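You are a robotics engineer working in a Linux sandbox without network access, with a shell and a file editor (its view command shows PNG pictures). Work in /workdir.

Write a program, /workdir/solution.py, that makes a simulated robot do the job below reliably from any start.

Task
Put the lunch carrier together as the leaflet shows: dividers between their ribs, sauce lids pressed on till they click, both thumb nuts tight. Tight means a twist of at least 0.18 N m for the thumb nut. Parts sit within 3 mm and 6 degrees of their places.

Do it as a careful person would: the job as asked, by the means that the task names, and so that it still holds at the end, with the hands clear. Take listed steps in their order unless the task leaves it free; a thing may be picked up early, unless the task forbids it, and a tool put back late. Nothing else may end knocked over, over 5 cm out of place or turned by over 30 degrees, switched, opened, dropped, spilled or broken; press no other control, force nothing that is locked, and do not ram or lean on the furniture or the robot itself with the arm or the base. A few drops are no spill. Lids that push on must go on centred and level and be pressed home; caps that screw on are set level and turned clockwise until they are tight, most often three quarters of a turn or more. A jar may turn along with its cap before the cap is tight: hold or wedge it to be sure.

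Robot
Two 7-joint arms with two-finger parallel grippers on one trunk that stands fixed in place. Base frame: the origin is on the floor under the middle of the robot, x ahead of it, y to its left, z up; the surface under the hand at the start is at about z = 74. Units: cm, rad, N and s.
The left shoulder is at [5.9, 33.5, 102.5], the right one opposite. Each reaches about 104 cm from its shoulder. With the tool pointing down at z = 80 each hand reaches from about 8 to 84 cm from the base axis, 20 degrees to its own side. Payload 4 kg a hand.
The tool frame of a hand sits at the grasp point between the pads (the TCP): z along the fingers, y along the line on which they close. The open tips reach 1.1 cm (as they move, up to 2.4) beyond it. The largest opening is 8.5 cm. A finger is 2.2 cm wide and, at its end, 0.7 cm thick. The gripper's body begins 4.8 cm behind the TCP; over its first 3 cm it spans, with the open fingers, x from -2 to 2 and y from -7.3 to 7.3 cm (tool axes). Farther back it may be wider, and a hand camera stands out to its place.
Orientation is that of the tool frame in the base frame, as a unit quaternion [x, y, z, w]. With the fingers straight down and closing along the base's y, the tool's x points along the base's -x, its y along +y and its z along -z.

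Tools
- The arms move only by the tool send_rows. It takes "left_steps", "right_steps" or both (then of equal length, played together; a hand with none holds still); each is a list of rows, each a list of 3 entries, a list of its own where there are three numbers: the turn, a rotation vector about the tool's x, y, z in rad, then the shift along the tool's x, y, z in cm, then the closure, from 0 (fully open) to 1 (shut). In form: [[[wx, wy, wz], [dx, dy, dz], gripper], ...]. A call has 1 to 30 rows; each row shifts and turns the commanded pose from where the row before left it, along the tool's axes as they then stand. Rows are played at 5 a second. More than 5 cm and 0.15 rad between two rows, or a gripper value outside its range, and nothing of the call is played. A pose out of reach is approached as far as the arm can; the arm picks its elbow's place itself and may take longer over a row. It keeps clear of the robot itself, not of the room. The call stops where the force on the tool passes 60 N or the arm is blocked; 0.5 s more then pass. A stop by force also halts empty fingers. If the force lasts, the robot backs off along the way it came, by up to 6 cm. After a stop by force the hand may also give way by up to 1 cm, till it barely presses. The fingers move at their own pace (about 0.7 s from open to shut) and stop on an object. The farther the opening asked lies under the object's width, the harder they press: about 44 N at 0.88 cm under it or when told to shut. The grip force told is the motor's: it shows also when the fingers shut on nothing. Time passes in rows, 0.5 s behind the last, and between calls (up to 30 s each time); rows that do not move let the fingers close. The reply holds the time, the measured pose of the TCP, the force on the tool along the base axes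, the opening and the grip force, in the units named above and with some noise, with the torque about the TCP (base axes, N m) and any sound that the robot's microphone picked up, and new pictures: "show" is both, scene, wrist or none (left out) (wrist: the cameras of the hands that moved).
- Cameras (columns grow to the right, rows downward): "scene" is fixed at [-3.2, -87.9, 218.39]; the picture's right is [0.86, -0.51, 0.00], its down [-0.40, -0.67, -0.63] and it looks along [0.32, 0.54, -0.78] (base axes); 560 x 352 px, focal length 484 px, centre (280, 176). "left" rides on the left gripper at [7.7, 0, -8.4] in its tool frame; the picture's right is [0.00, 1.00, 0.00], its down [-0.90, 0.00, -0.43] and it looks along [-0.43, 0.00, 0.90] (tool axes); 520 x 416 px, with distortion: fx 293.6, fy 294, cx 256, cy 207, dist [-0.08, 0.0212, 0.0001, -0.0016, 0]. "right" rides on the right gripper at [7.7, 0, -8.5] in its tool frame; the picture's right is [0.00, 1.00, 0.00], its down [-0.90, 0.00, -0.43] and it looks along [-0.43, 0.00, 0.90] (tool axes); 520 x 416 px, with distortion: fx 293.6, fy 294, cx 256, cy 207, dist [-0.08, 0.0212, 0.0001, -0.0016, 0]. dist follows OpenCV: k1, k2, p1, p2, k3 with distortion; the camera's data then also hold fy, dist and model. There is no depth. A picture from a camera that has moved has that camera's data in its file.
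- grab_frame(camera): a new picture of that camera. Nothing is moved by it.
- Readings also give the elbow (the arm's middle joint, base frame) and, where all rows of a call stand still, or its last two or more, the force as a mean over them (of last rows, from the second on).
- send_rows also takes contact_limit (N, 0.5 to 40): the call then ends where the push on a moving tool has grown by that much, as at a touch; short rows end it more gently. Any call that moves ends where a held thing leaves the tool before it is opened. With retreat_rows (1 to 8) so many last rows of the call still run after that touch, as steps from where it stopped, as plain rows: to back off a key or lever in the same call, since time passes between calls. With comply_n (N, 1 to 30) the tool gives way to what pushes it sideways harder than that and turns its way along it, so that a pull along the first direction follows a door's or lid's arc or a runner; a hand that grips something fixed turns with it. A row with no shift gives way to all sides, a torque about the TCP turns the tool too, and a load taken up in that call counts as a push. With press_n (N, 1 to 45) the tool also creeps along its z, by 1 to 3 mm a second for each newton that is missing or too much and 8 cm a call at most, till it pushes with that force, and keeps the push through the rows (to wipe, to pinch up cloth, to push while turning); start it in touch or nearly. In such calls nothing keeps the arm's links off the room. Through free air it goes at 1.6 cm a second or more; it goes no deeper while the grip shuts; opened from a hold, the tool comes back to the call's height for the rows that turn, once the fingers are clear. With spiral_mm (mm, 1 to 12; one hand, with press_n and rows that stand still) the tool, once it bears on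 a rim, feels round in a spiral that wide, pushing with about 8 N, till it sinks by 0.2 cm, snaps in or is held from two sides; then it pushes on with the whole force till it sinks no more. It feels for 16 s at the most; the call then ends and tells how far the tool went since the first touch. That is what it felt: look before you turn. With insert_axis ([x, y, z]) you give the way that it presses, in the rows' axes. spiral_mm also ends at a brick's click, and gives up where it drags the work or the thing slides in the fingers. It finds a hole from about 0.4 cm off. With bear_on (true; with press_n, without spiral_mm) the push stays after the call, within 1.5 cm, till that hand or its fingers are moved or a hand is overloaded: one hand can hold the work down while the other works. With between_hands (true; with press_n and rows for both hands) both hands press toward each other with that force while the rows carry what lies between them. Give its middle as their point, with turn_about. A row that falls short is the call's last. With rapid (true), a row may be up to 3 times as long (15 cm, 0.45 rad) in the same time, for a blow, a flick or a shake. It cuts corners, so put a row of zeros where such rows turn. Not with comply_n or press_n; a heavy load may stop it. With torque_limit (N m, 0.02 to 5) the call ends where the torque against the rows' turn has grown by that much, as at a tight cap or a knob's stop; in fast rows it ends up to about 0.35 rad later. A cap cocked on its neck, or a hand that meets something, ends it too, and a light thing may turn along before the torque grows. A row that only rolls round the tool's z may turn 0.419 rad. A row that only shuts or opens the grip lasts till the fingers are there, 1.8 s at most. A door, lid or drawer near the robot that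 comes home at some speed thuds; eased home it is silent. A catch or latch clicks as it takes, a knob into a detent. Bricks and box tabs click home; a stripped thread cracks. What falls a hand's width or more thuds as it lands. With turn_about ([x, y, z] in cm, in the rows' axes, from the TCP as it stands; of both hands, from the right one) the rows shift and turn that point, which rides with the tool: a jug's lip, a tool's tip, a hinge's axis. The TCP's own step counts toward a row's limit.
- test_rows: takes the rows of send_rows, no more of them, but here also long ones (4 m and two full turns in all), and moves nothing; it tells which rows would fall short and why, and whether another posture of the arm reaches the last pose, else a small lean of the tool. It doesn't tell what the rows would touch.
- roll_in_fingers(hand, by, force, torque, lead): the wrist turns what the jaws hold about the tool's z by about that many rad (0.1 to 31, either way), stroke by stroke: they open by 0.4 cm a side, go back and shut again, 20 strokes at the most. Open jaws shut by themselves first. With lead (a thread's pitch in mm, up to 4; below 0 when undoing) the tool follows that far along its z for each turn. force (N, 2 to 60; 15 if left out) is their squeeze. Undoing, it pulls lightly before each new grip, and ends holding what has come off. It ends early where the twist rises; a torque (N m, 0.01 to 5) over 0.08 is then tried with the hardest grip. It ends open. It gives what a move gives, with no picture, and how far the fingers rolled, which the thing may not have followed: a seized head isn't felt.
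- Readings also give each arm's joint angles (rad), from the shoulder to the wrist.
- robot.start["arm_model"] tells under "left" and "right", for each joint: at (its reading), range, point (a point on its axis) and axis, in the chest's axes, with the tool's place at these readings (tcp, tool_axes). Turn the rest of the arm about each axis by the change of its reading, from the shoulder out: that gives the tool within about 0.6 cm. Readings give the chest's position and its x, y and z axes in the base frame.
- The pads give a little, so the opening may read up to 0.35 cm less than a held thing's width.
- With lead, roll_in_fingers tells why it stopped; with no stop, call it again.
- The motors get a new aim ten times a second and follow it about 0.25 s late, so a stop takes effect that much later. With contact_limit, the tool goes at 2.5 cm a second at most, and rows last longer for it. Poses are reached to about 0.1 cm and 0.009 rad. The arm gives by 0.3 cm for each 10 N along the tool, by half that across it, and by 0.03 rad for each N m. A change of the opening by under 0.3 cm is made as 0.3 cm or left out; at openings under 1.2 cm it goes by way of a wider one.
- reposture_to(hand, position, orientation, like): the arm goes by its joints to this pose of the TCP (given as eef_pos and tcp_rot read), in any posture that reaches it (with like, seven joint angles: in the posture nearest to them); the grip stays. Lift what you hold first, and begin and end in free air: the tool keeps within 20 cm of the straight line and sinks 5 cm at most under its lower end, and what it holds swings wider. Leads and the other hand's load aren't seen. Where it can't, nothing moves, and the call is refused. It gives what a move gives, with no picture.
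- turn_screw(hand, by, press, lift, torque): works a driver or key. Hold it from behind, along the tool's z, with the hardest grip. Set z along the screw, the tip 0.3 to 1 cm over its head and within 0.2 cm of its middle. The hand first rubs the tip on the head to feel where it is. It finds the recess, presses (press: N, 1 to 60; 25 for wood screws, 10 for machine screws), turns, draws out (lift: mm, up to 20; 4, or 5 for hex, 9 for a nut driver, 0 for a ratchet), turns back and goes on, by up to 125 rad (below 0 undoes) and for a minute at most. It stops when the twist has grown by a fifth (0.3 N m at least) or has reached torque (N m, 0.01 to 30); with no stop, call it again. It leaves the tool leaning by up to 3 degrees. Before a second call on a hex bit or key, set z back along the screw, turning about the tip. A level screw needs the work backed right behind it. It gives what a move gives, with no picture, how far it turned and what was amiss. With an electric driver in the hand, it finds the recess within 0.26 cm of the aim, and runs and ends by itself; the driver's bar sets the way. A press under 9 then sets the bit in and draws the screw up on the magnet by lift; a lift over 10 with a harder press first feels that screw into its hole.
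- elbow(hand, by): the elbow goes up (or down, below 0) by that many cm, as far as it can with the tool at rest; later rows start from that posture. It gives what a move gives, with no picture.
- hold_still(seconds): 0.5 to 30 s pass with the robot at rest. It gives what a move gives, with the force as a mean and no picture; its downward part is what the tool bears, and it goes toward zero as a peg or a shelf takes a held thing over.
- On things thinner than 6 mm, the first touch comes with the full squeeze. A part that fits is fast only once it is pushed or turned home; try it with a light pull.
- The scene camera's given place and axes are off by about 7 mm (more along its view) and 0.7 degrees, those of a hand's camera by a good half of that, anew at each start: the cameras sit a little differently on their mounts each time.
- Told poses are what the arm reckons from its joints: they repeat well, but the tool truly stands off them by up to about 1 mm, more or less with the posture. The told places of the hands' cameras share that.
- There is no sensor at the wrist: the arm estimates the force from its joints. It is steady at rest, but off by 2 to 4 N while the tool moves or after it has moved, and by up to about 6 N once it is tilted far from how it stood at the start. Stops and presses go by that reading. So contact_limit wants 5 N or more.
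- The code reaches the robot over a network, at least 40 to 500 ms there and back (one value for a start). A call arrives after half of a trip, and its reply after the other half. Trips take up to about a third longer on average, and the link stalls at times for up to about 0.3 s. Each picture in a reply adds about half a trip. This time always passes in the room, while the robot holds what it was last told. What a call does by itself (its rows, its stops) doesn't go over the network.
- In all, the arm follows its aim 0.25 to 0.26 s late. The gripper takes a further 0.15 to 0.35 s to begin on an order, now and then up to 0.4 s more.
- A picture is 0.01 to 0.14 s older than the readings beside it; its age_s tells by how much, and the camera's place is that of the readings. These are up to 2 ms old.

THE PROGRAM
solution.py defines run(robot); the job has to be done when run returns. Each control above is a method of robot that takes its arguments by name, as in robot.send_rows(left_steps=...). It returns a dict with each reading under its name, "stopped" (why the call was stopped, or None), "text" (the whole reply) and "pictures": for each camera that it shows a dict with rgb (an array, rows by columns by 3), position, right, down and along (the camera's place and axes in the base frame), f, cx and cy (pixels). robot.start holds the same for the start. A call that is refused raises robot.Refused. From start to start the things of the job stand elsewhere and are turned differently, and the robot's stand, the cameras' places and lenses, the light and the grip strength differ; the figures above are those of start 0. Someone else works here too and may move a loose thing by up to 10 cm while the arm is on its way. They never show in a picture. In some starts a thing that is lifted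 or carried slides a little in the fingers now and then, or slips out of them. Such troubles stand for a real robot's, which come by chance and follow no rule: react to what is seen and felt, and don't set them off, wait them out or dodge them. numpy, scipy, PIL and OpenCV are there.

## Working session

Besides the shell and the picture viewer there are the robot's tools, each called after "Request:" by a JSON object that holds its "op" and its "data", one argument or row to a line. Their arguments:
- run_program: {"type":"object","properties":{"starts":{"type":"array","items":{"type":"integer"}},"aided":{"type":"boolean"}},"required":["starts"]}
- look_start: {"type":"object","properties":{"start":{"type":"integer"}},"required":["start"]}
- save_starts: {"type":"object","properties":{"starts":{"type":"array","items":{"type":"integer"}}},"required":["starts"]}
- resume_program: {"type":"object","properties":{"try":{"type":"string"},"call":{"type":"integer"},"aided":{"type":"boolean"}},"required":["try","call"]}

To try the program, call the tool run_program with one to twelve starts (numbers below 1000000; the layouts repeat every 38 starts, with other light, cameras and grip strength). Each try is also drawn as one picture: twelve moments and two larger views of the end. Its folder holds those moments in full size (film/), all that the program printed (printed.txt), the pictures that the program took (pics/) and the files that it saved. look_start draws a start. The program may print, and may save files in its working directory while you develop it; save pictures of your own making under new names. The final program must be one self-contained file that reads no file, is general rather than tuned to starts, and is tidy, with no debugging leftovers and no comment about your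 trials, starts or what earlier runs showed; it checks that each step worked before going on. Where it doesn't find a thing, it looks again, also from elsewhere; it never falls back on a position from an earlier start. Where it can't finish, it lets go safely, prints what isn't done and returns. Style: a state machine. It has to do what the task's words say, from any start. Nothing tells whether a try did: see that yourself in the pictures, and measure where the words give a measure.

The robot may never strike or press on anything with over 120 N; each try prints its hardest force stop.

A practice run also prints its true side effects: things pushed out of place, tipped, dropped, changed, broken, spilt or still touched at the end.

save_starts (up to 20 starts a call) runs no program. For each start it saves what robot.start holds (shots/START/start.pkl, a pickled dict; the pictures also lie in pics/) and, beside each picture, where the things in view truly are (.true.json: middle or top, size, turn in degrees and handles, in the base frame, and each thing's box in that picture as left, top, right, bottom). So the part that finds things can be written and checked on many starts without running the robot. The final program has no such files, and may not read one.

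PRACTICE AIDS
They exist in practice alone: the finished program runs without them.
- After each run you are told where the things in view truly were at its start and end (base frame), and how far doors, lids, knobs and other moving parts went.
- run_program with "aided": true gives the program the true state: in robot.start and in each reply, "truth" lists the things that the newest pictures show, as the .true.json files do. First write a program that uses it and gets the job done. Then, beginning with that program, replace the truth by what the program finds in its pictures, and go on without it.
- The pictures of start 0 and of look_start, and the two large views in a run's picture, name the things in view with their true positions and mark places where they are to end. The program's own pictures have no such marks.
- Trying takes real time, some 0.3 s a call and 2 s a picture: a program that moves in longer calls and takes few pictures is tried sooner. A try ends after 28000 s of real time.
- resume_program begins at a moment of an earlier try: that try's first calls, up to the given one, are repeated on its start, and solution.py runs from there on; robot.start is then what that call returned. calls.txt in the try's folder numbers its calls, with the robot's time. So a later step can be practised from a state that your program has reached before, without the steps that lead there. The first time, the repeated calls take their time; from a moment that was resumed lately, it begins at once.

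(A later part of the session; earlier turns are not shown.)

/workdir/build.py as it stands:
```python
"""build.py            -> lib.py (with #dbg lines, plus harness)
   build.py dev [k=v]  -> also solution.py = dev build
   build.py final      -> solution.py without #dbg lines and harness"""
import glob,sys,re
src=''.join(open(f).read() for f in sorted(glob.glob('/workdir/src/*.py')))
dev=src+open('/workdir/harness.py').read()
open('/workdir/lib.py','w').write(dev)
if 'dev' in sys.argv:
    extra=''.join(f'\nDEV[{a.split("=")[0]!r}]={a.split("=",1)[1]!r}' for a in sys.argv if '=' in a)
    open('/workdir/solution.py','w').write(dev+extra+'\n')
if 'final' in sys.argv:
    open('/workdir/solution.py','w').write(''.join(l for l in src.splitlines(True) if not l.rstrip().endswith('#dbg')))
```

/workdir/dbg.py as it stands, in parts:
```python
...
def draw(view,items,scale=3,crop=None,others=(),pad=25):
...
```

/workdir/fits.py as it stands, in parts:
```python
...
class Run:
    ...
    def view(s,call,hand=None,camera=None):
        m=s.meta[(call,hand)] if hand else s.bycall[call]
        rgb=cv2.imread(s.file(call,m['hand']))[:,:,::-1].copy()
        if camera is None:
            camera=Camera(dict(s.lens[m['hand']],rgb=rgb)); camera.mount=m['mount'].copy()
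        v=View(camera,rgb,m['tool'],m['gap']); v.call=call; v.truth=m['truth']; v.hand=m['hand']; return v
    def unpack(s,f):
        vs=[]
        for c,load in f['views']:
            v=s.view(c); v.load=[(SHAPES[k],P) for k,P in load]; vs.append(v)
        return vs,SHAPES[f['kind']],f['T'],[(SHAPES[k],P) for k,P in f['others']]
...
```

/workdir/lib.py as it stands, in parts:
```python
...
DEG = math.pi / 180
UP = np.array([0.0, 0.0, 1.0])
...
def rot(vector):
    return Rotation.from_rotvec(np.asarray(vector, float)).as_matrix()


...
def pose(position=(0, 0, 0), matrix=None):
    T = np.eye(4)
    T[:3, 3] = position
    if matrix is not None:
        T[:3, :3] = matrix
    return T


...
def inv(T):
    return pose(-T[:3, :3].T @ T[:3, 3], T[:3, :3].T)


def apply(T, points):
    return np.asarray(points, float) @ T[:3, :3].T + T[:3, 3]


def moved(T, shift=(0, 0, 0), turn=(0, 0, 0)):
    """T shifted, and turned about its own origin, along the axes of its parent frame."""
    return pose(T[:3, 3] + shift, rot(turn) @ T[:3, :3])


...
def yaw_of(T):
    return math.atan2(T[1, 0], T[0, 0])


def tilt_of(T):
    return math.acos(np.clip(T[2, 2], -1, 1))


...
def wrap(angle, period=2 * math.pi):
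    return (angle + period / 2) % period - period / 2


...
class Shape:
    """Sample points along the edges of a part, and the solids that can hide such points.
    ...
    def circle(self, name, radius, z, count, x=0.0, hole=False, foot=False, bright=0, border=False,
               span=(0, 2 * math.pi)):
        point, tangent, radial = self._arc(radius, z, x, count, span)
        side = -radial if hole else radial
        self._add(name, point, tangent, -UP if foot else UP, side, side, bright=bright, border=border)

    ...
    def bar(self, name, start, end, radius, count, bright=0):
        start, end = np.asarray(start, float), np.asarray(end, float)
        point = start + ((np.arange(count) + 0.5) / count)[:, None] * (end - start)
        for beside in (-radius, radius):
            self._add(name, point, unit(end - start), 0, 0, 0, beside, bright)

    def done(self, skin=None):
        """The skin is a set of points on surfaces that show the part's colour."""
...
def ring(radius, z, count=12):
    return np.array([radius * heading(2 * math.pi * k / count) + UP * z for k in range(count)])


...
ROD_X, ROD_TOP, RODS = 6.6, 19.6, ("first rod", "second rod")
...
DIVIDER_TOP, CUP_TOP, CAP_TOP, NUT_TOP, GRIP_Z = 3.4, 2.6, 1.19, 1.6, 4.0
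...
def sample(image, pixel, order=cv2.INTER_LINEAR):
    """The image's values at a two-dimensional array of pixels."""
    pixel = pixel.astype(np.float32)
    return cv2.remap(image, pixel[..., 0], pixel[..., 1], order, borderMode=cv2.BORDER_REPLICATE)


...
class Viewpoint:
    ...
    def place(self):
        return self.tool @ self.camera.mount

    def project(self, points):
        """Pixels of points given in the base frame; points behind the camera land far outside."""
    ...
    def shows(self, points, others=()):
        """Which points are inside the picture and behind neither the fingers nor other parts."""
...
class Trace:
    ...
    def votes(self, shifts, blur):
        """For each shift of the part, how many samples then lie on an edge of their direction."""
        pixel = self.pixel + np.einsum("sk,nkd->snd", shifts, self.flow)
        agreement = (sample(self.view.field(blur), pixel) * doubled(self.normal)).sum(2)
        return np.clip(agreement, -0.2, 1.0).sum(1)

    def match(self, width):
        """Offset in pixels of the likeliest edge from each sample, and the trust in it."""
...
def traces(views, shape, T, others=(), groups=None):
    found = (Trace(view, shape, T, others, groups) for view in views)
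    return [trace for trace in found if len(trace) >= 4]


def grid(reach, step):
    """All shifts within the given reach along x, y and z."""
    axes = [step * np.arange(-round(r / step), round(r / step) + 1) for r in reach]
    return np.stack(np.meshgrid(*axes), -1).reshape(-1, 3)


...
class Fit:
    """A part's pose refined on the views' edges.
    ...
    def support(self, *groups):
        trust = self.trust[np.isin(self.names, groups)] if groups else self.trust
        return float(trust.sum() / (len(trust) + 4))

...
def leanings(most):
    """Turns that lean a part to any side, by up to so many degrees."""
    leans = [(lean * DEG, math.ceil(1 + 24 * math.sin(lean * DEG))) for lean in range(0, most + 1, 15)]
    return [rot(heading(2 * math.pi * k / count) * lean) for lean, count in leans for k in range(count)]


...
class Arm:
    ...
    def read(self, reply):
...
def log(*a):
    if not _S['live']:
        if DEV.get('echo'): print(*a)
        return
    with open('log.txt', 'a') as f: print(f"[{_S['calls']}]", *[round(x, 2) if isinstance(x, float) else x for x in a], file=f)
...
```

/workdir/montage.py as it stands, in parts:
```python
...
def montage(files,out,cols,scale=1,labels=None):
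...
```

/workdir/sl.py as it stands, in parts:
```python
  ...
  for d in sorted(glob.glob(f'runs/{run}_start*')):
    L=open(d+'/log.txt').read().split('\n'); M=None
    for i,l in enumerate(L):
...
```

```bash
cd /workdir; export OMP_NUM_THREADS=1; cat src/c_edges.py; sed -n 130,160p src/b_shapes.py; cat dbg.py | head -60
```

```text
# ---------------------------------------------------------------- pictures and the edges in them

MOUNT = pose((7.68, 0.0, -8.44), np.array([[0.0, -0.9028, -0.43], [1.0, 0.0, 0.0], [0.0, -0.43, 0.9028]]))


def sample(image, pixel, order=cv2.INTER_LINEAR):
    """The image's values at a two-dimensional array of pixels."""
    pixel = pixel.astype(np.float32)
    return cv2.remap(image, pixel[..., 0], pixel[..., 1], order, borderMode=cv2.BORDER_REPLICATE)


def doubled(normal):
    """The doubled angle of edge normals as vectors, so that opposite normals count alike."""
    return np.stack([normal[..., 0] ** 2 - normal[..., 1] ** 2, 2 * normal[..., 0] * normal[..., 1]], -1)


def edge_field(lab):
    """For each pixel the doubled edge normal, about 1 long on a clear edge and 0 away from edges."""
    gx, gy = (cv2.Scharr(lab, cv2.CV_32F, *order, scale=1 / 32) for order in ((1, 0), (0, 1)))
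    field = np.stack([(gx * gx - gy * gy).sum(2), 2 * (gx * gy).sum(2)], -1)
    power = np.linalg.norm(field, axis=2)
    nearby = cv2.dilate(power, np.ones((3, 3), np.uint8))
    return field * (power / (nearby + 4.0) / (nearby + 1e-6))[..., None]


class Camera:
    """A hand camera's lens, and its true place on the tool as far as that is known."""

    def __init__(self, picture):
        self.lens = {key: picture[key] for key in ("f", "fy", "cx", "cy", "dist")}
        self.size = np.array(picture["rgb"].shape[1::-1])
        self.mount = MOUNT.copy()


class Viewpoint:
    """A hand camera at one pose and opening of its hand, with a list of what that hand holds."""

    def __init__(self, camera, tool, gap, load=()):
        self.camera, self.tool, self.gap, self.load = camera, tool, gap, load
        self.fingers = finger_boxes(gap)

    @property
    def place(self):
        return self.tool @ self.camera.mount

    def project(self, points):
        """Pixels of points given in the base frame; points behind the camera land far outside."""
        p = self.camera.lens
        local = apply(inv(self.place), points)
        depth = np.maximum(local[..., 2], 1e-3)
        x, y = np.clip(local[..., 0] / depth, -3, 3), np.clip(local[..., 1] / depth, -3, 3)
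        k1, k2, p1, p2, _ = p["dist"]
        r2 = x * x + y * y
        bend = 1 + k1 * r2 + k2 * r2 * r2
        u = p["f"] * (x * bend + 2 * p1 * x * y + p2 * (r2 + 2 * x * x)) + p["cx"]
        v = p["fy"] * (y * bend + 2 * p2 * x * y + p1 * (r2 + 2 * y * y)) + p["cy"]
        return np.stack([u, v], -1)

    def shows(self, points, others=()):
        """Which points are inside the picture and behind neither the fingers nor other parts."""
        pixel = self.project(points)
        seen = ((pixel > 3) & (pixel < self.camera.size - 4)).all(-1)
        seen &= ~hidden(apply(inv(self.tool), points), self.camera.mount[:3, 3], self.fingers)
        for shape, place in [*others, *self.load]:
            back = inv(place)
            seen &= ~hidden(apply(back, points), apply(back, self.place[:3, 3]), shape.solids)
        return seen


class View(Viewpoint):
    """A viewpoint with its picture."""

    def __init__(self, camera, rgb, tool, gap):
        super().__init__(camera, tool, gap)
        self.rgb = rgb
        smooth = cv2.GaussianBlur(rgb.astype(np.float32) / 255, (0, 0), 0.6)
        self.lab = cv2.cvtColor(smooth, cv2.COLOR_RGB2Lab)
        self.fields = {}

    def field(self, blur):
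        if blur not in self.fields:
            self.fields[blur] = cv2.GaussianBlur(edge_field(self.lab), (0, 0), blur) * (0.5 + 1.2 * blur)
        return self.fields[blur]


def view_of(camera, picture, tcp, gap):
    """The camera's told axes give the tool's turn more finely than the readings do."""
    axes = np.stack([picture["right"], picture["down"], picture["along"]], 1)
    turn = Rotation.from_matrix(axes @ MOUNT[:3, :3].T).as_matrix()
    return View(camera, picture["rgb"], pose(tcp, turn), gap)


def outline(shape, eye):
    """The samples' places, outward sides and visibility from the eye, all in the part's frame."""
    sight = shape.point - eye
    across = sight - shape.tangent * (sight * shape.tangent).sum(1, keepdims=True)
    distance = np.maximum(np.linalg.norm(across, axis=1), 1e-6)
    ratio = np.clip(shape.beside / distance, -1, 1)
    side = np.cross(shape.tangent, across) / distance[:, None]
    shift = side * np.sqrt(1 - ratio ** 2)[:, None] - across * (ratio / distance)[:, None]
    point = shape.point + shape.beside[:, None] * shift
    round_bar = shape.beside != 0
    faces_a, faces_b = (sight * shape.face_a).sum(1) < 0, (sight * shape.face_b).sum(1) < 0
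    visible = np.where(round_bar, np.abs(ratio) < 0.95, faces_a | faces_b)
    visible &= round_bar | ~shape.border | (faces_a != faces_b)
    out = np.where(round_bar[:, None], shift * np.sign(shape.beside)[:, None],
                   np.where((faces_b & ~faces_a)[:, None], shape.face_a, shape.out))
    return point, out, visible & ~hidden(point, eye, shape.solids)


class Trace:
    """Where the visible edges of a part at pose T should run in one view."""
    STEP = 0.5

    def __init__(self, view, shape, T, others=(), groups=None):
        point, out, visible = outline(shape, apply(inv(T), view.place[:3, 3]))
        if groups:
            visible &= np.isin(np.array(shape.groups)[shape.group], groups)
        world = apply(T, point)
        visible &= view.shows(world, others)
        pixel = view.project(world + np.vstack([np.zeros(3), 0.01 * np.eye(3)])[:, None])
        flow = np.moveaxis(pixel[1:] - pixel[0], 0, 1) / 0.01
        along = np.einsum("nk,nkd->nd", shape.tangent @ T[:3, :3].T, flow)
        visible &= np.linalg.norm(along, axis=1) > 1.5
        self.view, self.world, self.pixel, self.flow = view, world[visible], pixel[0][visible], flow[visible]
        self.along, self.bright = unit(along[visible]), shape.bright[visible]
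        self.group = np.array(shape.groups)[shape.group[visible]]
        normal = self.along[:, ::-1] * (1, -1)
        # Pixels across the edge for each cm that the sample moves along the base axes.
        slope = np.einsum("nkd,nd->nk", self.flow, normal)
        flip = np.where((slope * (out[visible] @ T[:3, :3].T)).sum(1) < 0, -1.0, 1.0)[:, None]
        self.normal, self.slope = normal * flip, slope * flip

    def __len__(self):
        return len(self.pixel)

    def votes(self, shifts, blur):
        """For each shift of the part, how many samples then lie on an edge of their direction."""
        pixel = self.pixel + np.einsum("sk,nkd->snd", shifts, self.flow)
        agreement = (sample(self.view.field(blur), pixel) * doubled(self.normal)).sum(2)
        return np.clip(agreement, -0.2, 1.0).sum(1)

    def match(self, width):
        """Offset in pixels of the likeliest edge from each sample, and the trust in it."""
        offsets = np.arange(-2.5 * width - 1.5, 2.5 * width + 1.6, self.STEP)
        line = self.pixel[:, None] + offsets[None, :, None] * self.normal[:, None]
        left, middle, right = (sample(self.view.lab, line + k * self.along[:, None], cv2.INTER_CUBIC)
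                               for k in (-1, 0, 1))
        mean, offsets = (left + middle + right) / 3, offsets[1:-1]
        change = mean[:, 2:] - mean[:, :-2]
        bright = self.bright[:, None]
        s = np.where(bright != 0, change[..., 0] * bright, np.linalg.norm(change, axis=2))
        s = np.maximum(s - np.linalg.norm(right - left, axis=2)[:, 1:-1] / 4, 0.0)
        peak = np.zeros(s.shape, bool)
        peak[:, 1:-1] = (s[:, 1:-1] >= s[:, :-2]) & (s[:, 1:-1] > s[:, 2:])
        merit = peak * s / (s + 6) * np.exp(-0.5 * (offsets / width) ** 2)
        best, row = np.clip(merit.argmax(1), 1, s.shape[1] - 2), np.arange(len(s))
        a, b, c = s[row, best - 1], s[row, best], s[row, best + 1]
        offset = offsets[best] + self.STEP * np.clip(0.5 * (a - c) / np.minimum(a - 2 * b + c, -1e-6), -1, 1)
        return offset, peak[row, best] * b * b / (b * b + 9) / (1 + (offset / (0.9 * width)) ** 2) ** 2

    def motion(self, centre):
        """Pixels across the edges for a shift of the part, and for a turn about the centre."""
        return np.hstack([self.slope, np.cross(self.world - centre, self.slope)])
        s.solids += [("wall", x, 0.25, 0.0, ROD_TOP - 0.1)]
    return s.done(ring(3.0, FRAME_FLOOR))


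def cup_shape():
    s = Shape()
    s.circle("rim", 1.98, CUP_TOP, 32)
    s.circle("rim", 1.68, CUP_TOP, 32, hole=True)
    s.bar("wall", (0, 0, 0.3), (0, 0, 2.4), 1.98, 6)
    s.circle("wall", 1.98, 0.0, 32, foot=True)
    s.solids += [("wall", 0.0, 1.85, 0.0, 2.55), ("disc", 0.0, 1.85, 0.1)]
    return s.done(np.vstack([ring(1.98, 1.4), ring(1.83, CUP_TOP), ring(1.68, 1.8)]))


def cap_shape():
    s = Shape()
    s.circle("top", 2.01, CAP_TOP, 40)
    s.circle("rim", 2.1, 1.08, 40, border=True)
    s.circle("wall", 2.1, 0.5, 40, foot=True)
    s.solids += [("disc", 0.0, 1.95, 1.0), ("disc", 0.0, 2.0, 0.65)]
    return s.done(np.vstack([ring(1.3, CAP_TOP), ring(2.1, 0.85), ring(1.85, 0.5)]))


def nut_shape():
    s = Shape()
    s.circle("rim", 1.25, 1.54, 32, border=True)
    s.circle("wall", 1.25, 0.54, 32, foot=True, border=True)
    s.bar("wall", (0, 0, 0.55), (0, 0, 1.5), 1.25, 5)
    s.solids += [("disc", 0.0, 1.15, 1.5), ("wall", 0.0, 1.15, 0.55, 1.5)]
    return s.done(np.vstack([ring(0.85, NUT_TOP), ring(1.26, 1.0)]))

import pickle,numpy as np,cv2
import lib
from lib import *
from montage import montage
np.set_printoptions(precision=3,suppress=True,linewidth=200)
KIND={'lunch carrier frame':'frame','enamel pot':'pot','steel pot lid':'lid','pot divider':'divider','sauce cup':'cup','sauce lid':'cap','handle bar':'bar','thumb nut':'nut'}
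def kind_of(n):
    for k,v in KIND.items():
        if n.endswith(k): return v
def true_parts(T):
    return [(kind_of(t['name']),level(t['centre'][0],t['centre'][1],t['foot_top_z'][0],t['yaw']*DEG),t['name']) for t in T if kind_of(t['name'])]
def draw(view,items,scale=3,crop=None,others=(),pad=25):
    im=cv2.resize(view.rgb[:,:,::-1].astype(np.uint8),None,fx=scale,fy=scale,interpolation=cv2.INTER_CUBIC); px=[]
    for shape,T in items:
        e=Trace(view,shape,T,[o for o in others if o[1] is not T])
        if not len(e.pixel): continue
        off,w=e.match(1.0); px.append(e.pixel)
        for p,o,ww in zip(e.pixel,off,w):
            c=(0,255,0) if ww>0.25 else (0,0,255)
            cv2.circle(im,tuple((((p+.5)*scale-.5)*16).astype(int)),6*scale+4,c,-1,cv2.LINE_AA,4)
    if crop and px:
        px=np.vstack(px); lo=np.maximum(px.min(0)-pad,0).astype(int)*scale; hi=(px.max(0)+pad).astype(int)*scale
        im=im[lo[1]:hi[1],lo[0]:hi[0]]; k=crop/max(im.shape[:2]); im=cv2.resize(im,None,fx=k,fy=k,interpolation=cv2.INTER_AREA)
    return im
def desc(T): return f'{T[0,3]:.2f},{T[1,3]:.2f},{T[2,3]:.2f} yaw {yaw_of(T)/DEG:.1f} tilt {tilt_of(T)/DEG:.1f}'
```

```bash
cd /workdir; export OMP_NUM_THREADS=1; cat > t50.py <<'E'
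from fits import *
ims=[];lab=[]
for run in ('027_start119','027_start120','031_start182'):
    r=Run(run)
    for k,m in r.meta.items():
        t=[x for x in m['truth'] or [] if 'nut' in x['name'] and x.get('tilt',0)>20]
        if not t: continue
        v=r.view(*k); c=np.array(t[0]['centre']); d=np.linalg.norm(v.place[:3,3]-c)
        if d>24 or not v.shows(c[None]).all(): continue
        p=v.project(c[None])[0].round().astype(int)
        print(run,k,t[0]['centre'],t[0]['tilt'],t[0]['yaw'],round(d,1),round(v.gap,1))
        a=np.pad(v.rgb,((40,40),(40,40),(0,0)))[p[1]:p[1]+80,p[0]:p[0]+80]
        a=(255*(a/255.)**0.7).astype(np.uint8)
        ims.append(cv2.resize(a[:,:,::-1],None,fx=3,fy=3,interpolation=cv2.INTER_CUBIC)); lab.append(f'{run[-3:]}:{k[0]} t{t[0]["tilt"]}')
montage(ims[:30],'/workdir/v/m.png',6,1,lab)
E
python t50.py
```

```text
027_start119 (58, 'right') [53.0, -29.8, 76.0] 90 0.0 22.5 8.5
027_start119 (60, 'right') [53.0, -29.8, 76.0] 90 0.0 19.6 8.5
027_start120 (55, 'right') [49.8, -22.1, 76.0] 90 -76.0 23.3 8.5
031_start182 (502, 'right') [45.1, -4.2, 75.3] 154 -113.0 21.8 8.5
031_start182 (504, 'right') [45.1, -4.2, 75.3] 154 -113.0 19.4 8.5
031_start182 (521, 'right') [45.1, -4.2, 75.3] 154 -113.0 21.7 8.5
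031_start182 (523, 'right') [45.1, -4.2, 75.3] 154 -113.0 19.2 8.5
031_start182 (531, 'right') [45.1, -4.2, 75.3] 154 -113.0 21.9 8.5
031_start182 (533, 'right') [45.1, -4.2, 75.3] 154 -113.0 19.4 8.5
031_start182 (541, 'right') [45.1, -4.2, 75.3] 154 -113.0 21.7 8.5
031_start182 (543, 'right') [45.1, -4.2, 75.3] 154 -113.0 19.4 8.5
031_start182 (560, 'left') [45.1, -4.2, 75.3] 154 -113.0 19.8 8.5
```

View /workdir/v/m.png

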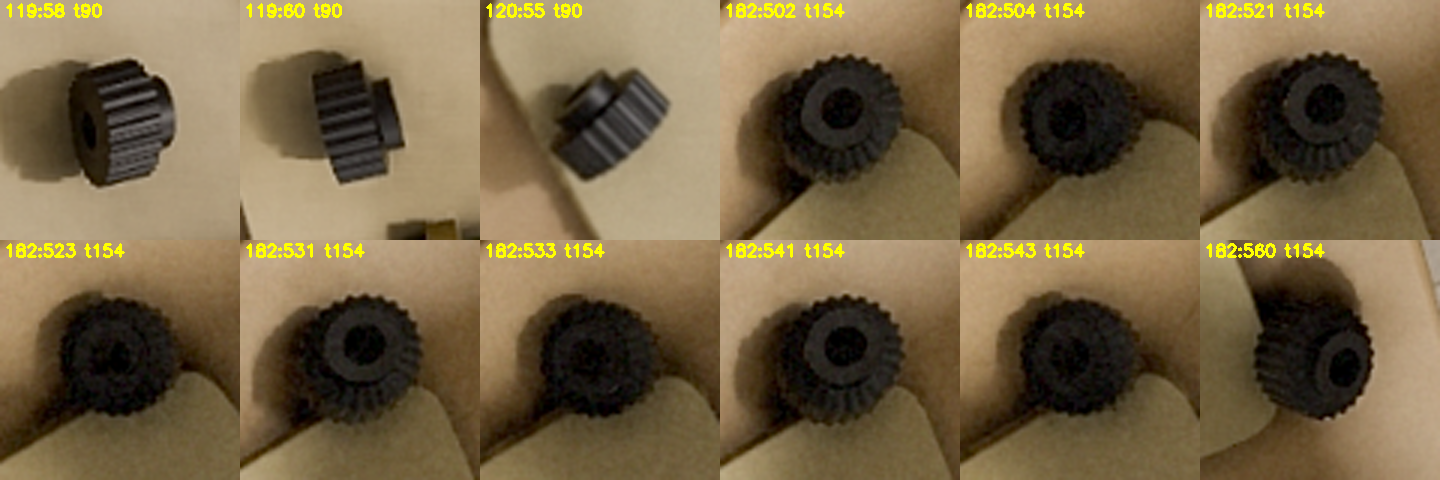

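```bash
cd /workdir; export OMP_NUM_THREADS=1; python build.py; cat > t51.py <<'E'
from fits import *
import time
def full(hole=0.4,collar=0.72):
    s = Shape()
    s.circle("rim", 1.24, 1.58, 28, border=True)
    s.circle("wall", 1.24, 0.48, 28, foot=True, border=True)
    s.bar("wall", (0, 0, 0.5), (0, 0, 1.55), 1.24, 4)
    s.circle("collar", collar, 0.0, 16, foot=True, border=True)
    for z in (0.0, NUT_TOP):
        s.circle("hole", hole, z, 16, hole=True, foot=not z)
    s.solids += [("disc", 0.0, 1.15, 1.5), ("wall", 0.0, 1.15, 0.55, 1.5), ("disc",0.0,1.15,0.55),("disc",0.0,0.6,0.1)]
    return s.done(np.vstack([ring(0.85, NUT_TOP), ring(1.26, 1.0)]))
S=full()
def examine(views,middle,shape=S,n=6):
    out=[]
    shifts=grid((0.6,0.6,0.6),0.2)
    for turn in leanings(180):
        T=pose(middle-turn@UP,turn)
        seen=traces(views,shape,T)
        sc=sum(t.votes(shifts,1.5) for t in seen)/(sum(map(len,seen))+20)
        out.append((sc.max(),moved(T,shifts[sc.argmax()])))
    out.sort(key=lambda e:-e[0])
    res=[]
    for half in (1,-1):
        for sc,T in [o for o in out if o[1][:3,2]@out[0][1][:3,2]*half>0][:n]:
            f=Fit(views,shape,T,(.5,.5,.3,.01),widths=(2,1.5,1.2,1.2))
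            res.append((f.support(),f.support('hole'),f.support('rim','wall'),sc,f.T))
    return sorted(res,key=lambda e:-e[0])
if __name__=='__main__':
  ims=[];lab=[]
  for run,calls in (('027_start119',(58,60)),('027_start120',(55,)),('031_start182',(502,504)),('031_start182',(558,560)),('031_start182',(502,504,560)),('031_start182',(495,497,499)),('031_start182',(495,497,499,502,504))):
    r=Run(run); vs=[r.view(c) for c in calls]
    t=[x for x in vs[-1].truth if 'nut' in x['name'] and x.get('tilt',0)>20][0]
    t0=time.time(); res=examine(vs,np.array(t['centre'])+(.2,-.2,-.1))
    print(run,calls,t['centre'],t['tilt'],'%.1fs'%(time.time()-t0))
    best=res[0]; alt=next(x for x in res if x[4][:3,2]@best[4][:3,2]<0)
    for x in (best,alt): print('   ',np.round(x[:4],2),np.round(apply(x[4],UP*.8),2),np.round(x[4][:3,2],2),round(tilt_of(x[4])/DEG))
    for v in vs[-2:]: ims.append(draw(v,[(S,best[4])],5,250,pad=8)); lab.append(str(v.call))
  montage(ims,'/workdir/v/m.png',6,1,lab)
E
python t51.py
```

```text
027_start119 (58, 60) [53.0, -29.8, 76.0] 90 0.7s
    [0.6  0.5  0.57 0.34] [ 53.   -29.79  76.04] [ 0.   -1.    0.01] 89
    [0.36 0.23 0.41 0.26] [ 52.96 -30.2   76.02] [-0.05  0.01  1.  ] 3
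027_start120 (55,) [49.8, -22.1, 76.0] 90 0.4s
    [0.54 0.42 0.53 0.27] [ 49.67 -22.08  76.09] [ 0.98  0.19 -0.03] 92
    [0.41 0.35 0.44 0.25] [ 49.75 -22.13  76.69] [-0.67 -0.08 -0.74] 137
031_start182 (502, 504) [45.1, -4.2, 75.3] 154 0.7s
    [0.39 0.12 0.49 0.29] [45.21 -4.19 74.87] [-0.49  0.08  0.87] 30
    [0.37 0.16 0.52 0.27] [44.99 -4.17 75.3 ] [ 0.46  0.03 -0.89] 153
031_start182 (558, 560) [45.1, -4.2, 75.3] 154 0.8s
    [0.37 0.04 0.51 0.23] [45.3  -4.15 74.82] [-0.46 -0.    0.89] 27
    [0.29 0.23 0.24 0.27] [44.68 -5.13 74.51] [ 0.86  0.45 -0.23] 104
031_start182 (502, 504, 560) [45.1, -4.2, 75.3] 154 1.1s
    [0.35 0.15 0.46 0.28] [45.03 -4.16 75.21] [ 0.48 -0.   -0.88] 151
    [0.34 0.06 0.46 0.25] [45.26 -4.15 74.76] [-0.45  0.02  0.89] 27
031_start182 (495, 497, 499) [45.1, -4.2, 75.3] 154 1.1s
    [0.51 0.05 0.71 0.32] [45.02 -4.21 75.17] [ 0.45  0.05 -0.89] 153
    [0.51 0.01 0.71 0.31] [45.23 -4.2  74.72] [-0.44 -0.02  0.9 ] 26
031_start182 (495, 497, 499, 502, 504) [45.1, -4.2, 75.3] 154 1.8s
    [0.44 0.03 0.62 0.3 ] [45.23 -4.18 74.77] [-0.43 -0.    0.9 ] 25
    [0.44 0.1  0.61 0.3 ] [45.03 -4.19 75.21] [ 0.44  0.02 -0.9 ] 154
```

View /workdir/v/m.png

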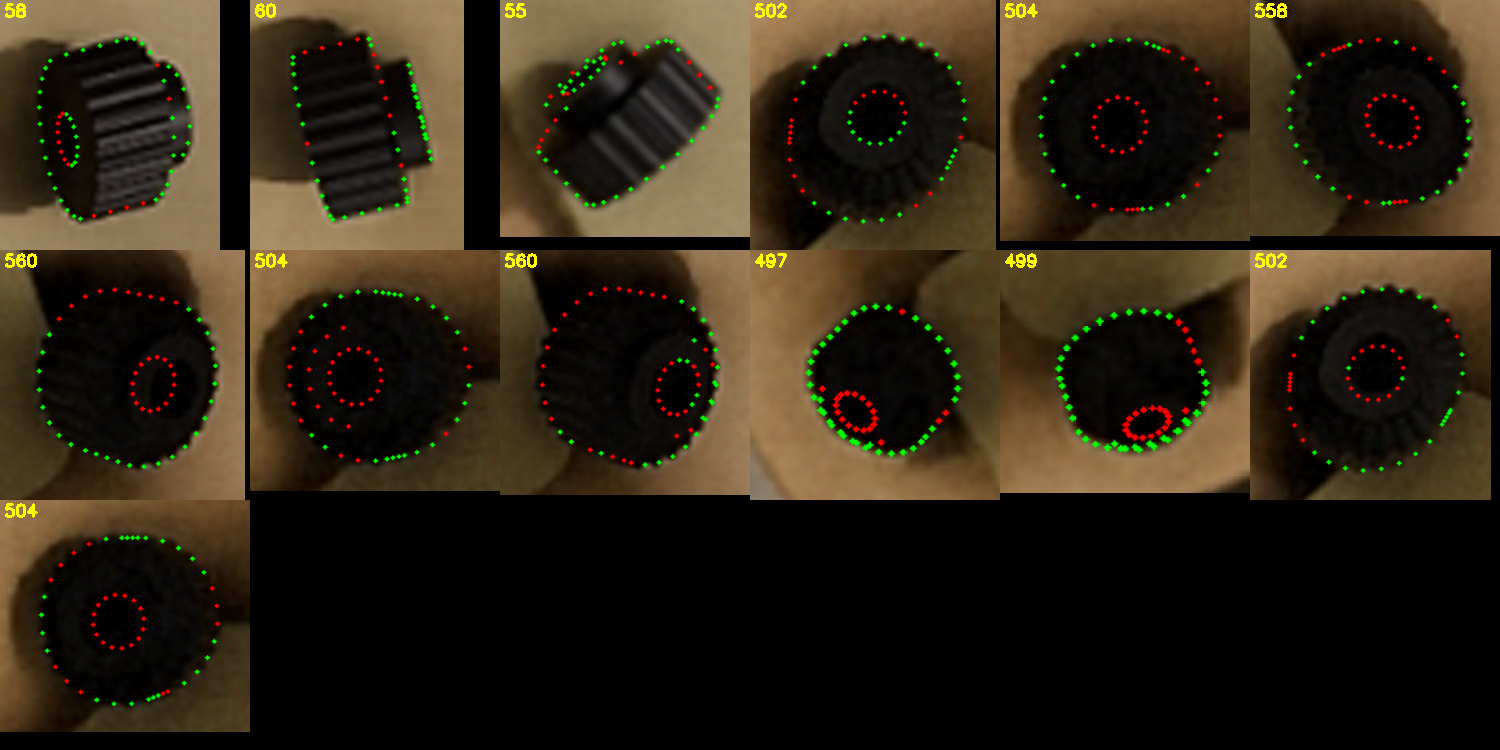

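```bash
cd /workdir; export OMP_NUM_THREADS=1; cat > t52.py <<'E'
from t51 import *
import re
def full2():
    s = Shape()
    s.circle("rim", 1.25, 1.54, 32, border=True)
    s.circle("wall", 1.25, 0.54, 32, foot=True, border=True)
    s.bar("wall", (0, 0, 0.55), (0, 0, 1.5), 1.25, 5)
    s.solids += [("disc", 0.0, 1.15, 1.5), ("wall", 0.0, 1.15, 0.55, 1.5)]
    return s.done(np.vstack([ring(0.85, NUT_TOP), ring(1.26, 1.0)]))
K=full2(); OVER=pose(UP*2.08,rot(X*math.pi))
def hole(views,T):
    out=[]
    for v in views:
        z=NUT_TOP if apply(inv(T),v.place[:3,3])[2]>0.8 else 0.0
        L=[sample(v.lab,v.project(apply(T,np.vstack([ring(r,z,24) for r in rs])))[None])[0,:,0].mean() for rs in ((.15,.25,.32),(.5,.56))]
        out.append(L[1]-L[0])
    return np.mean(out)
def low(T): return min(apply(T,np.vstack([ring(.72,0),ring(1.25,.5),ring(1.25,1.6)]))[:,2])
def report(tag,vs,c):
    res=examine(vs,np.array(c)+(.2,-.2,-.1),K,3); T=res[0][4]
    T=max(T,T@OVER,key=lambda T:T[2,2])
    print(tag,'sup %.2f tilt %3.0f'%(res[0][0],tilt_of(T)/DEG),'low up %.2f flip %.2f'%(low(T),low(T@OVER)),'hole up %.2f flip %.2f'%(hole(vs,T),hole(vs,T@OVER)),np.round(T[:3,2],2),flush=True)
if __name__=='__main__':
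  for run,calls in (('027_start119',(58,60)),('027_start119',(51,53,55)),('027_start120',(51,53,55)),('031_start182',(502,504)),('031_start182',(558,560)),('031_start182',(495,497,499)),('031_start182',(508,510,512)),('031_start182',(495,497,499,502,504))):
    r=Run(run); vs=[r.view(c) for c in calls if c in r.bycall]
    if not vs: print(run,sorted(r.bycall)); continue
    t=[x for x in vs[-1].truth if 'nut' in x['name'] and x.get('tilt',0)>20][0]
    report(f'{run} {calls}',vs,t['centre'])
  for d in sorted(glob.glob('runs/03[01]_start*')):
    L=open(d+'/log.txt').read()
    cs=[]
    for m in re.finditer(r'STATE fetch nut.*?\[(\d+)\]   refit nut ([-\d.]+),([-\d.]+),([\d.]+).*?\[(\d+)\]   refit nut',L,re.S): cs.append(m)
    if not cs: continue
    r=Run(d[5:]); m=cs[0]
    report(d[5:],[r.view(int(m[1])),r.view(int(m[5]))],(float(m[2]),float(m[3]),75.6))
E
python t52.py
```

```text
027_start119 (58, 60) sup 0.46 tilt  66 low up 74.48 flip 74.47 hole up 1.62 flip 1.51 [-0.18 -0.89  0.41]
027_start119 (51, 53, 55) sup 0.53 tilt  28 low up 74.80 flip 74.98 hole up -0.75 flip -0.28 [0.2  0.42 0.89]
027_start120 (51, 53, 55) sup 0.69 tilt  60 low up 75.08 flip 75.07 hole up 2.42 flip -0.19 [0.85 0.13 0.5 ]
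031_start182 (502, 504) sup 0.51 tilt  27 low up 73.84 flip 74.04 hole up 2.59 flip 3.22 [-0.45  0.01  0.89]
031_start182 (558, 560) sup 0.49 tilt  26 low up 73.83 flip 74.03 hole up 1.05 flip 2.91 [-0.44  0.01  0.9 ]
031_start182 (495, 497, 499) sup 0.70 tilt  30 low up 73.66 flip 73.81 hole up 0.13 flip 0.14 [0.22 0.45 0.87]
031_start182 (508, 510, 512) sup 0.76 tilt  24 low up 73.66 flip 73.89 hole up 0.55 flip 1.38 [-0.4  -0.05  0.92]
031_start182 (495, 497, 499, 502, 504) sup 0.61 tilt  23 low up 73.75 flip 73.98 hole up 1.03 flip 2.35 [-0.4  -0.01  0.92]
030_start159 sup 0.75 tilt   1 low up 74.82 flip 75.29 hole up 17.20 flip 11.50 [-0.01  0.01  1.  ]
030_start164 sup 0.72 tilt   2 low up 74.82 flip 75.28 hole up 16.80 flip 7.44 [0.04 0.01 1.  ]
030_start165 sup 0.70 tilt   3 low up 74.75 flip 75.21 hole up 3.77 flip 1.65 [-0.02 -0.04  1.  ]
030_start168 sup 0.66 tilt   2 low up 74.83 flip 75.28 hole up 8.15 flip 3.84 [ 0.03 -0.03  1.  ]
030_start169 sup 0.67 tilt   2 low up 74.79 flip 75.25 hole up 9.72 flip 4.93 [ 0.01 -0.03  1.  ]
030_start171 sup 0.75 tilt   0 low up 74.76 flip 75.24 hole up 7.79 flip 4.56 [0.01 0.   1.  ]
030_start172 sup 0.78 tilt   2 low up 74.78 flip 75.24 hole up 5.14 flip 2.65 [ 0.   -0.03  1.  ]
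030_start173 sup 0.69 tilt   2 low up 74.84 flip 75.30 hole up 12.05 flip 5.59 [ 0.02 -0.04  1.  ]
030_start175 sup 0.78 tilt   1 low up 74.78 flip 75.24 hole up 7.43 flip 3.81 [-0.02 -0.02  1.  ]
030_start176 sup 0.73 tilt   3 low up 74.79 flip 75.25 hole up 7.66 flip 4.43 [0.02 0.04 1.  ]
030_start177 sup 0.69 tilt   3 low up 74.75 flip 75.21 hole up 7.86 flip 3.46 [ 0.03 -0.03  1.  ]
031_start179 sup 0.69 tilt   2 low up 74.70 flip 75.16 hole up 3.91 flip 3.02 [0.02 0.03 1.  ]
031_start180 sup 0.68 tilt   2 low up 74.86 flip 75.33 hole up 9.69 flip 4.67 [ 0.02 -0.02  1.  ]
031_start181 sup 0.72 tilt   1 low up 74.82 flip 75.30 hole up 6.05 flip 3.17 [ 0.   -0.01  1.  ]
031_start182 sup 0.75 tilt   1 low up 74.84 flip 75.31 hole up 4.43 flip 2.47 [ 0.01 -0.02  1.  ]
031_start183 sup 0.74 tilt   0 low up 74.71 flip 75.19 hole up 9.32 flip 5.01 [0.01 0.   1.  ]
031_start185 sup 0.81 tilt   1 low up 74.71 flip 75.17 hole up 5.35 flip 2.78 [-0.01 -0.02  1.  ]
031_start186 sup 0.77 tilt   1 low up 74.73 flip 75.21 hole up 4.02 flip 2.06 [-0.   -0.01  1.  ]
031_start187 sup 0.75 tilt   2 low up 74.66 flip 75.12 hole up 6.79 flip 5.19 [-0.01  0.03  1.  ]
031_start188 sup 0.76 tilt   4 low up 74.65 flip 75.10 hole up 3.88 flip 1.82 [-0.03 -0.05  1.  ]
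031_start189 sup 0.75 tilt   1 low up 74.75 flip 75.23 hole up 3.76 flip 2.15 [ 0.01 -0.01  1.  ]
031_start190 sup 0.64 tilt   2 low up 74.66 flip 75.13 hole up 3.05 flip 1.68 [ 0.01 -0.03  1.  ]
```

```bash
cd /workdir; export OMP_NUM_THREADS=1; cat > t53.py <<'E'
from t52 import *
import t52
def mk(bar=False,zt=1.54,zb=0.54,col=0.72):
    s = Shape()
    s.circle("rim", 1.25, zt, 32, border=True)
    s.circle("wall", 1.25, zb, 32, foot=True, border=True)
    s.bar("wall", (0, 0, 0.55), (0, 0, 1.5), 1.25, 5)
    s.circle("collar", col, 0.0, 20, foot=True, border=True)
    if bar: s.bar("collar",(0,0,0),(0,0,.45),col,2)
    s.solids += [("disc", 0.0, 1.15, 1.5), ("wall", 0.0, 1.15, 0.55, 1.5), ("disc", 0.0, 1.15, 0.55)]
    return s.done(np.vstack([ring(0.85, NUT_TOP), ring(1.26, 1.0)]))
sets=[]
for run,calls in (('027_start119',(58,60)),('027_start119',(51,53,55)),('027_start119',(51,53,55,58,60)),('027_start120',(51,53,55)),('027_start120',(55,)),('031_start182',(502,504)),('031_start182',(558,560)),('031_start182',(495,497,499)),('031_start182',(508,510,512)),('031_start182',(495,497,499,502,504))):
    r=Run(run); vs=[r.view(c) for c in calls if c in r.bycall]
    t=[x for x in vs[-1].truth if 'nut' in x['name'] and x.get('tilt',0)>20][0]
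    sets.append((f'{run[-3:]} {calls}',vs,t['centre']))
for name,sh in (('collar',mk()),('collar+bar',mk(True,1.58,.48))):
    print(name)
    for tag,vs,c in sets:
        res=examine(vs,np.array(c)+(.2,-.2,-.1),sh,6); T=res[0][4]
        alt=[x for x in res if abs(x[4][:3,2]@T[:3,2])<0.9]; fl=[x for x in res if x[4][:3,2]@T[:3,2]<-0.9]
        print('  ',tag,'sup %.2f tilt %3.0f'%(res[0][0],tilt_of(T)/DEG),np.round(T[:3,2],2),'alt',alt and round(alt[0][0],2),'flip',fl and round(fl[0][0],2),'hole %.2f %.2f'%(hole(vs,T),hole(vs,T@OVER)))
E
python t53.py
```

```text
collar
   119 (58, 60) sup 0.55 tilt  90 [ 0. -1.  0.] alt 0.41 flip 0.38 hole 3.03 0.08
   119 (51, 53, 55) sup 0.75 tilt  91 [ 0.   -1.   -0.02] alt 0.56 flip [] hole 5.56 0.49
   119 (51, 53, 55, 58, 60) sup 0.51 tilt  56 [-0.01 -0.83  0.56] alt 0.45 flip 0.41 hole 1.60 3.00
   120 (51, 53, 55) sup 0.66 tilt  61 [0.86 0.14 0.49] alt 0.56 flip [] hole 2.52 0.17
   120 (55,) sup 0.66 tilt  61 [0.86 0.14 0.49] alt 0.56 flip [] hole 2.52 0.17
   182 (502, 504) sup 0.50 tilt  26 [-0.44 -0.02  0.9 ] alt 0.44 flip 0.41 hole 2.53 3.30
   182 (558, 560) sup 0.48 tilt  25 [ 0.35 -0.25  0.9 ] alt 0.47 flip [] hole -0.32 0.23
   182 (495, 497, 499) sup 0.71 tilt  22 [-0.37 -0.03  0.93] alt 0.7 flip 0.66 hole 0.17 1.31
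   182 (508, 510, 512) sup 0.70 tilt  32 [0.17 0.5  0.85] alt 0.68 flip 0.59 hole -0.21 -0.20
   182 (495, 497, 499, 502, 504) sup 0.61 tilt  24 [-0.4  -0.01  0.92] alt 0.54 flip 0.55 hole 1.00 2.29
collar+bar
   119 (58, 60) sup 0.61 tilt  90 [ 0.   -1.    0.01] alt 0.4 flip 0.37 hole 3.04 0.05
   119 (51, 53, 55) sup 0.76 tilt  90 [ 0. -1.  0.] alt 0.55 flip [] hole 5.50 0.47
   119 (51, 53, 55, 58, 60) sup 0.50 tilt  55 [-0.01 -0.82  0.57] alt 0.44 flip [] hole 1.78 2.59
   120 (51, 53, 55) sup 0.59 tilt  61 [0.87 0.13 0.48] alt 0.57 flip [] hole 2.24 -0.23
   120 (55,) sup 0.59 tilt  61 [0.87 0.13 0.48] alt 0.57 flip [] hole 2.24 -0.23
   182 (502, 504) sup 0.53 tilt  26 [-0.44 -0.02  0.9 ] alt 0.4 flip 0.39 hole 2.45 3.32
   182 (558, 560) sup 0.51 tilt  27 [ 0.38 -0.24  0.89] alt 0.45 flip [] hole -0.27 0.48
   182 (495, 497, 499) sup 0.72 tilt  25 [-0.42 -0.03  0.9 ] alt 0.7 flip 0.65 hole 0.29 1.59
   182 (508, 510, 512) sup 0.77 tilt  27 [-0.45 -0.05  0.89] alt 0.69 flip 0.64 hole 0.60 1.43
   182 (495, 497, 499, 502, 504) sup 0.64 tilt  26 [-0.44 -0.04  0.9 ] alt 0.54 flip 0.55 hole 1.07 2.43
```

```bash
cd /workdir; export OMP_NUM_THREADS=1; cat > t54.py <<'E'
import sys
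src=open('t53.py').read().split("for name,sh in")[0]; exec(src)
def examine(views,middle,shape,n,step,blur):
    out=[]; shifts=grid((0.6,0.6,0.6),step)
    for turn in leanings(180):
        T=pose(middle-turn@UP,turn); seen=traces(views,shape,T)
        sc=sum(t.votes(shifts,blur) for t in seen)/(sum(map(len,seen))+20)
        out.append((sc.max(),moved(T,shifts[sc.argmax()])))
    out.sort(key=lambda e:-e[0]); res=[]
    for k,(sc,T) in enumerate(out[:n]):
        f=Fit(views,shape,T,(.5,.5,.3,.3),widths=(2,1.5,1.2)); res.append((f.support(),k,f.T))
    return sorted(res,key=lambda e:-e[0])
sh=mk(True,1.58,.48) if sys.argv[1]=='b' else mk(True) if sys.argv[1]=='c' else mk()
for tag,vs,c in sets:
    t0=time.time(); res=examine(vs,np.array(c)+(.2,-.2,-.1),sh,int(sys.argv[2]),float(sys.argv[3]),1.5); T=res[0][2]
    alt=[x for x in res if abs(x[2][:3,2]@T[:3,2])<0.9]; first=min(x[1] for x in res if abs(x[2][:3,2]@T[:3,2])>0.97)
    print('  ',tag,'sup %.2f tilt %3.0f'%(res[0][0],tilt_of(T)/DEG),np.round(T[:3,2],2),'rank',first,'alt',alt and round(alt[0][0],2),'hole %.2f %.2f'%(hole(vs,T),hole(vs,T@OVER)),'%.1fs'%(time.time()-t0))
E
(python t54.py b 60 0.15 > v/a.txt &  python t54.py c 60 0.15 > v/b.txt; wait); cat v/a.txt; echo; cat v/b.txt
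```

```text
   119 (58, 60) sup 0.62 tilt  90 [ 0.02 -1.    0.01] rank 1 alt 0.4 hole 3.04 0.07 1.4s
   119 (51, 53, 55) sup 0.76 tilt  90 [ 0. -1.  0.] rank 39 alt 0.6 hole 5.51 0.48 2.0s
   119 (51, 53, 55, 58, 60) sup 0.70 tilt  90 [ 0.01 -1.    0.  ] rank 11 alt 0.51 hole 4.35 0.38 3.3s
   120 (51, 53, 55) sup 0.64 tilt  88 [0.97 0.23 0.03] rank 2 alt 0.6 hole 6.31 -2.00 0.7s
   120 (55,) sup 0.64 tilt  88 [0.97 0.23 0.03] rank 2 alt 0.6 hole 6.31 -2.00 0.7s
   182 (502, 504) sup 0.52 tilt  26 [-0.44 -0.01  0.9 ] rank 6 alt 0.45 hole 2.43 3.32 1.3s
   182 (558, 560) sup 0.55 tilt  27 [-0.45  0.03  0.89] rank 8 alt 0.5 hole 1.01 2.92 1.3s
   182 (495, 497, 499) sup 0.72 tilt  25 [-0.42 -0.    0.91] rank 5 alt 0.7 hole 0.28 1.58 2.0s
   182 (508, 510, 512) sup 0.77 tilt  27 [-0.45 -0.04  0.89] rank 2 alt 0.69 hole 0.60 1.43 2.0s
   182 (495, 497, 499, 502, 504) sup 0.64 tilt  26 [-0.44 -0.01  0.9 ] rank 0 alt 0.55 hole 1.10 2.46 3.3s

   119 (58, 60) sup 0.55 tilt  90 [ 0.02 -1.   -0.01] rank 3 alt 0.4 hole 3.12 0.13 1.4s
   119 (51, 53, 55) sup 0.74 tilt  91 [ 0.   -1.   -0.02] rank 42 alt 0.62 hole 5.57 0.50 2.0s
   119 (51, 53, 55, 58, 60) sup 0.64 tilt  90 [ 0.01 -1.   -0.  ] rank 24 alt 0.51 hole 4.35 0.39 3.3s
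   120 (51, 53, 55) sup 0.69 tilt  91 [ 0.97  0.25 -0.01] rank 2 alt 0.64 hole 7.05 -2.27 0.7s
   120 (55,) sup 0.69 tilt  91 [ 0.97  0.25 -0.01] rank 2 alt 0.64 hole 7.05 -2.27 0.7s
   182 (502, 504) sup 0.50 tilt  26 [-0.44 -0.02  0.9 ] rank 2 alt 0.44 hole 2.55 3.29 1.4s
   182 (558, 560) sup 0.51 tilt  27 [-0.45  0.03  0.89] rank 8 alt 0.49 hole 1.16 2.83 1.3s
   182 (495, 497, 499) sup 0.71 tilt  22 [-0.37 -0.03  0.93] rank 4 alt 0.7 hole 0.17 1.33 2.0s
   182 (508, 510, 512) sup 0.77 tilt  24 [-0.4  -0.04  0.91] rank 3 alt 0.7 hole 0.55 1.42 2.0s
   182 (495, 497, 499, 502, 504) sup 0.61 tilt  24 [-0.41  0.01  0.91] rank 0 alt 0.54 hole 1.03 2.31 3.3s
```

```bash
cd /workdir; export OMP_NUM_THREADS=1; cat > t55.py <<'E'
from fits import *
import re
# frame fits during carry: searched vs. started from the prior; error at the rods vs. the median of all check fits
def rods(T): return apply(T,np.array([[-6.6,0,19],[6.6,0,19]]))[:,:2]
for d in sorted(sum((glob.glob(f'runs/{a}*') for a in sys.argv[1:]),[])):
    r=Run(d[5:]); L=open(d+'/log.txt').read().split('\n'); st=None; info={}
    for l in L:
        m=re.match(r'\[(\d+)\] STATE (\w+) (.*) [\d.]+$',l)
        if m: st=m[2]+' '+m[3].split()[-1]
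        m=re.match(r'\[(\d+)\]   refit frame ([-\d.]+),([-\d.]+),([\d.]+) yaw ([-\d.]+).*moved \[(.*?)\] sup ([\d.]+) (\d+)',l)
        if m and st and st.startswith('carry'): info.setdefault(int(m[1]),(st,np.array(m[6].split(),float),float(m[7])))
    out=[]
    fs=[f for f in r.fits if f['kind']=='frame' and f['call'] in info and np.linalg.norm(f['T'][2,3]-74)<.4]
    for f in fs:
        st,mv,sup=info[f['call']]
        if 'nut' in st: continue
        vs,sh,T,o=r.unpack(f)
        tr=[x for x in vs[-1].truth if 'frame' in x['name']]
        if not tr: continue
        e=wrap(yaw_of(T)/DEG-tr[0]['yaw'],180); p=T[:2,3]-tr[0]['centre'][:2]
        g=Fit(vs,sh,T,(1,.15,.006,.1),o,widths=(1,))
        rs=[(round(g.support(x),2),int((g.names==x).sum())) for x in RODS]
        if abs(e)>1.0 or np.linalg.norm(p)>.22 or min(a for a,n in rs)<.3: out.append(f"  {f['call']} {st} dyaw {e:.1f} dpos {np.round(p,2)} sup {sup} rods {rs}")
    print(d[5:]); print('\n'.join(out)) if out else None
E
(python t55.py 031 029_start8 > v/a.txt & python t55.py 030 029_start9 029_start1 > v/b.txt; wait); cat v/a.txt v/b.txt | grep -B1 "^  " | grep -v '^--'
```

```text
029_start82
  175 carry pot dyaw 1.9 dpos [0.21 0.22] sup 0.39 rods [(0.15, 16), (0.5, 56)]
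029_start85
  170 carry pot dyaw 0.6 dpos [0.   0.29] sup 0.42 rods [(0.42, 49), (0.47, 39)]
  252 carry pot dyaw 0.3 dpos [0.08 0.25] sup 0.43 rods [(0.52, 65), (0.42, 23)]
031_start184
  274 carry pot dyaw -2.2 dpos [0.16 0.15] sup 0.49 rods [(0.27, 16), (0.52, 40)]
  276 carry pot dyaw -2.2 dpos [0.16 0.15] sup 0.55 rods [(0.26, 14), (0.59, 65)]
```

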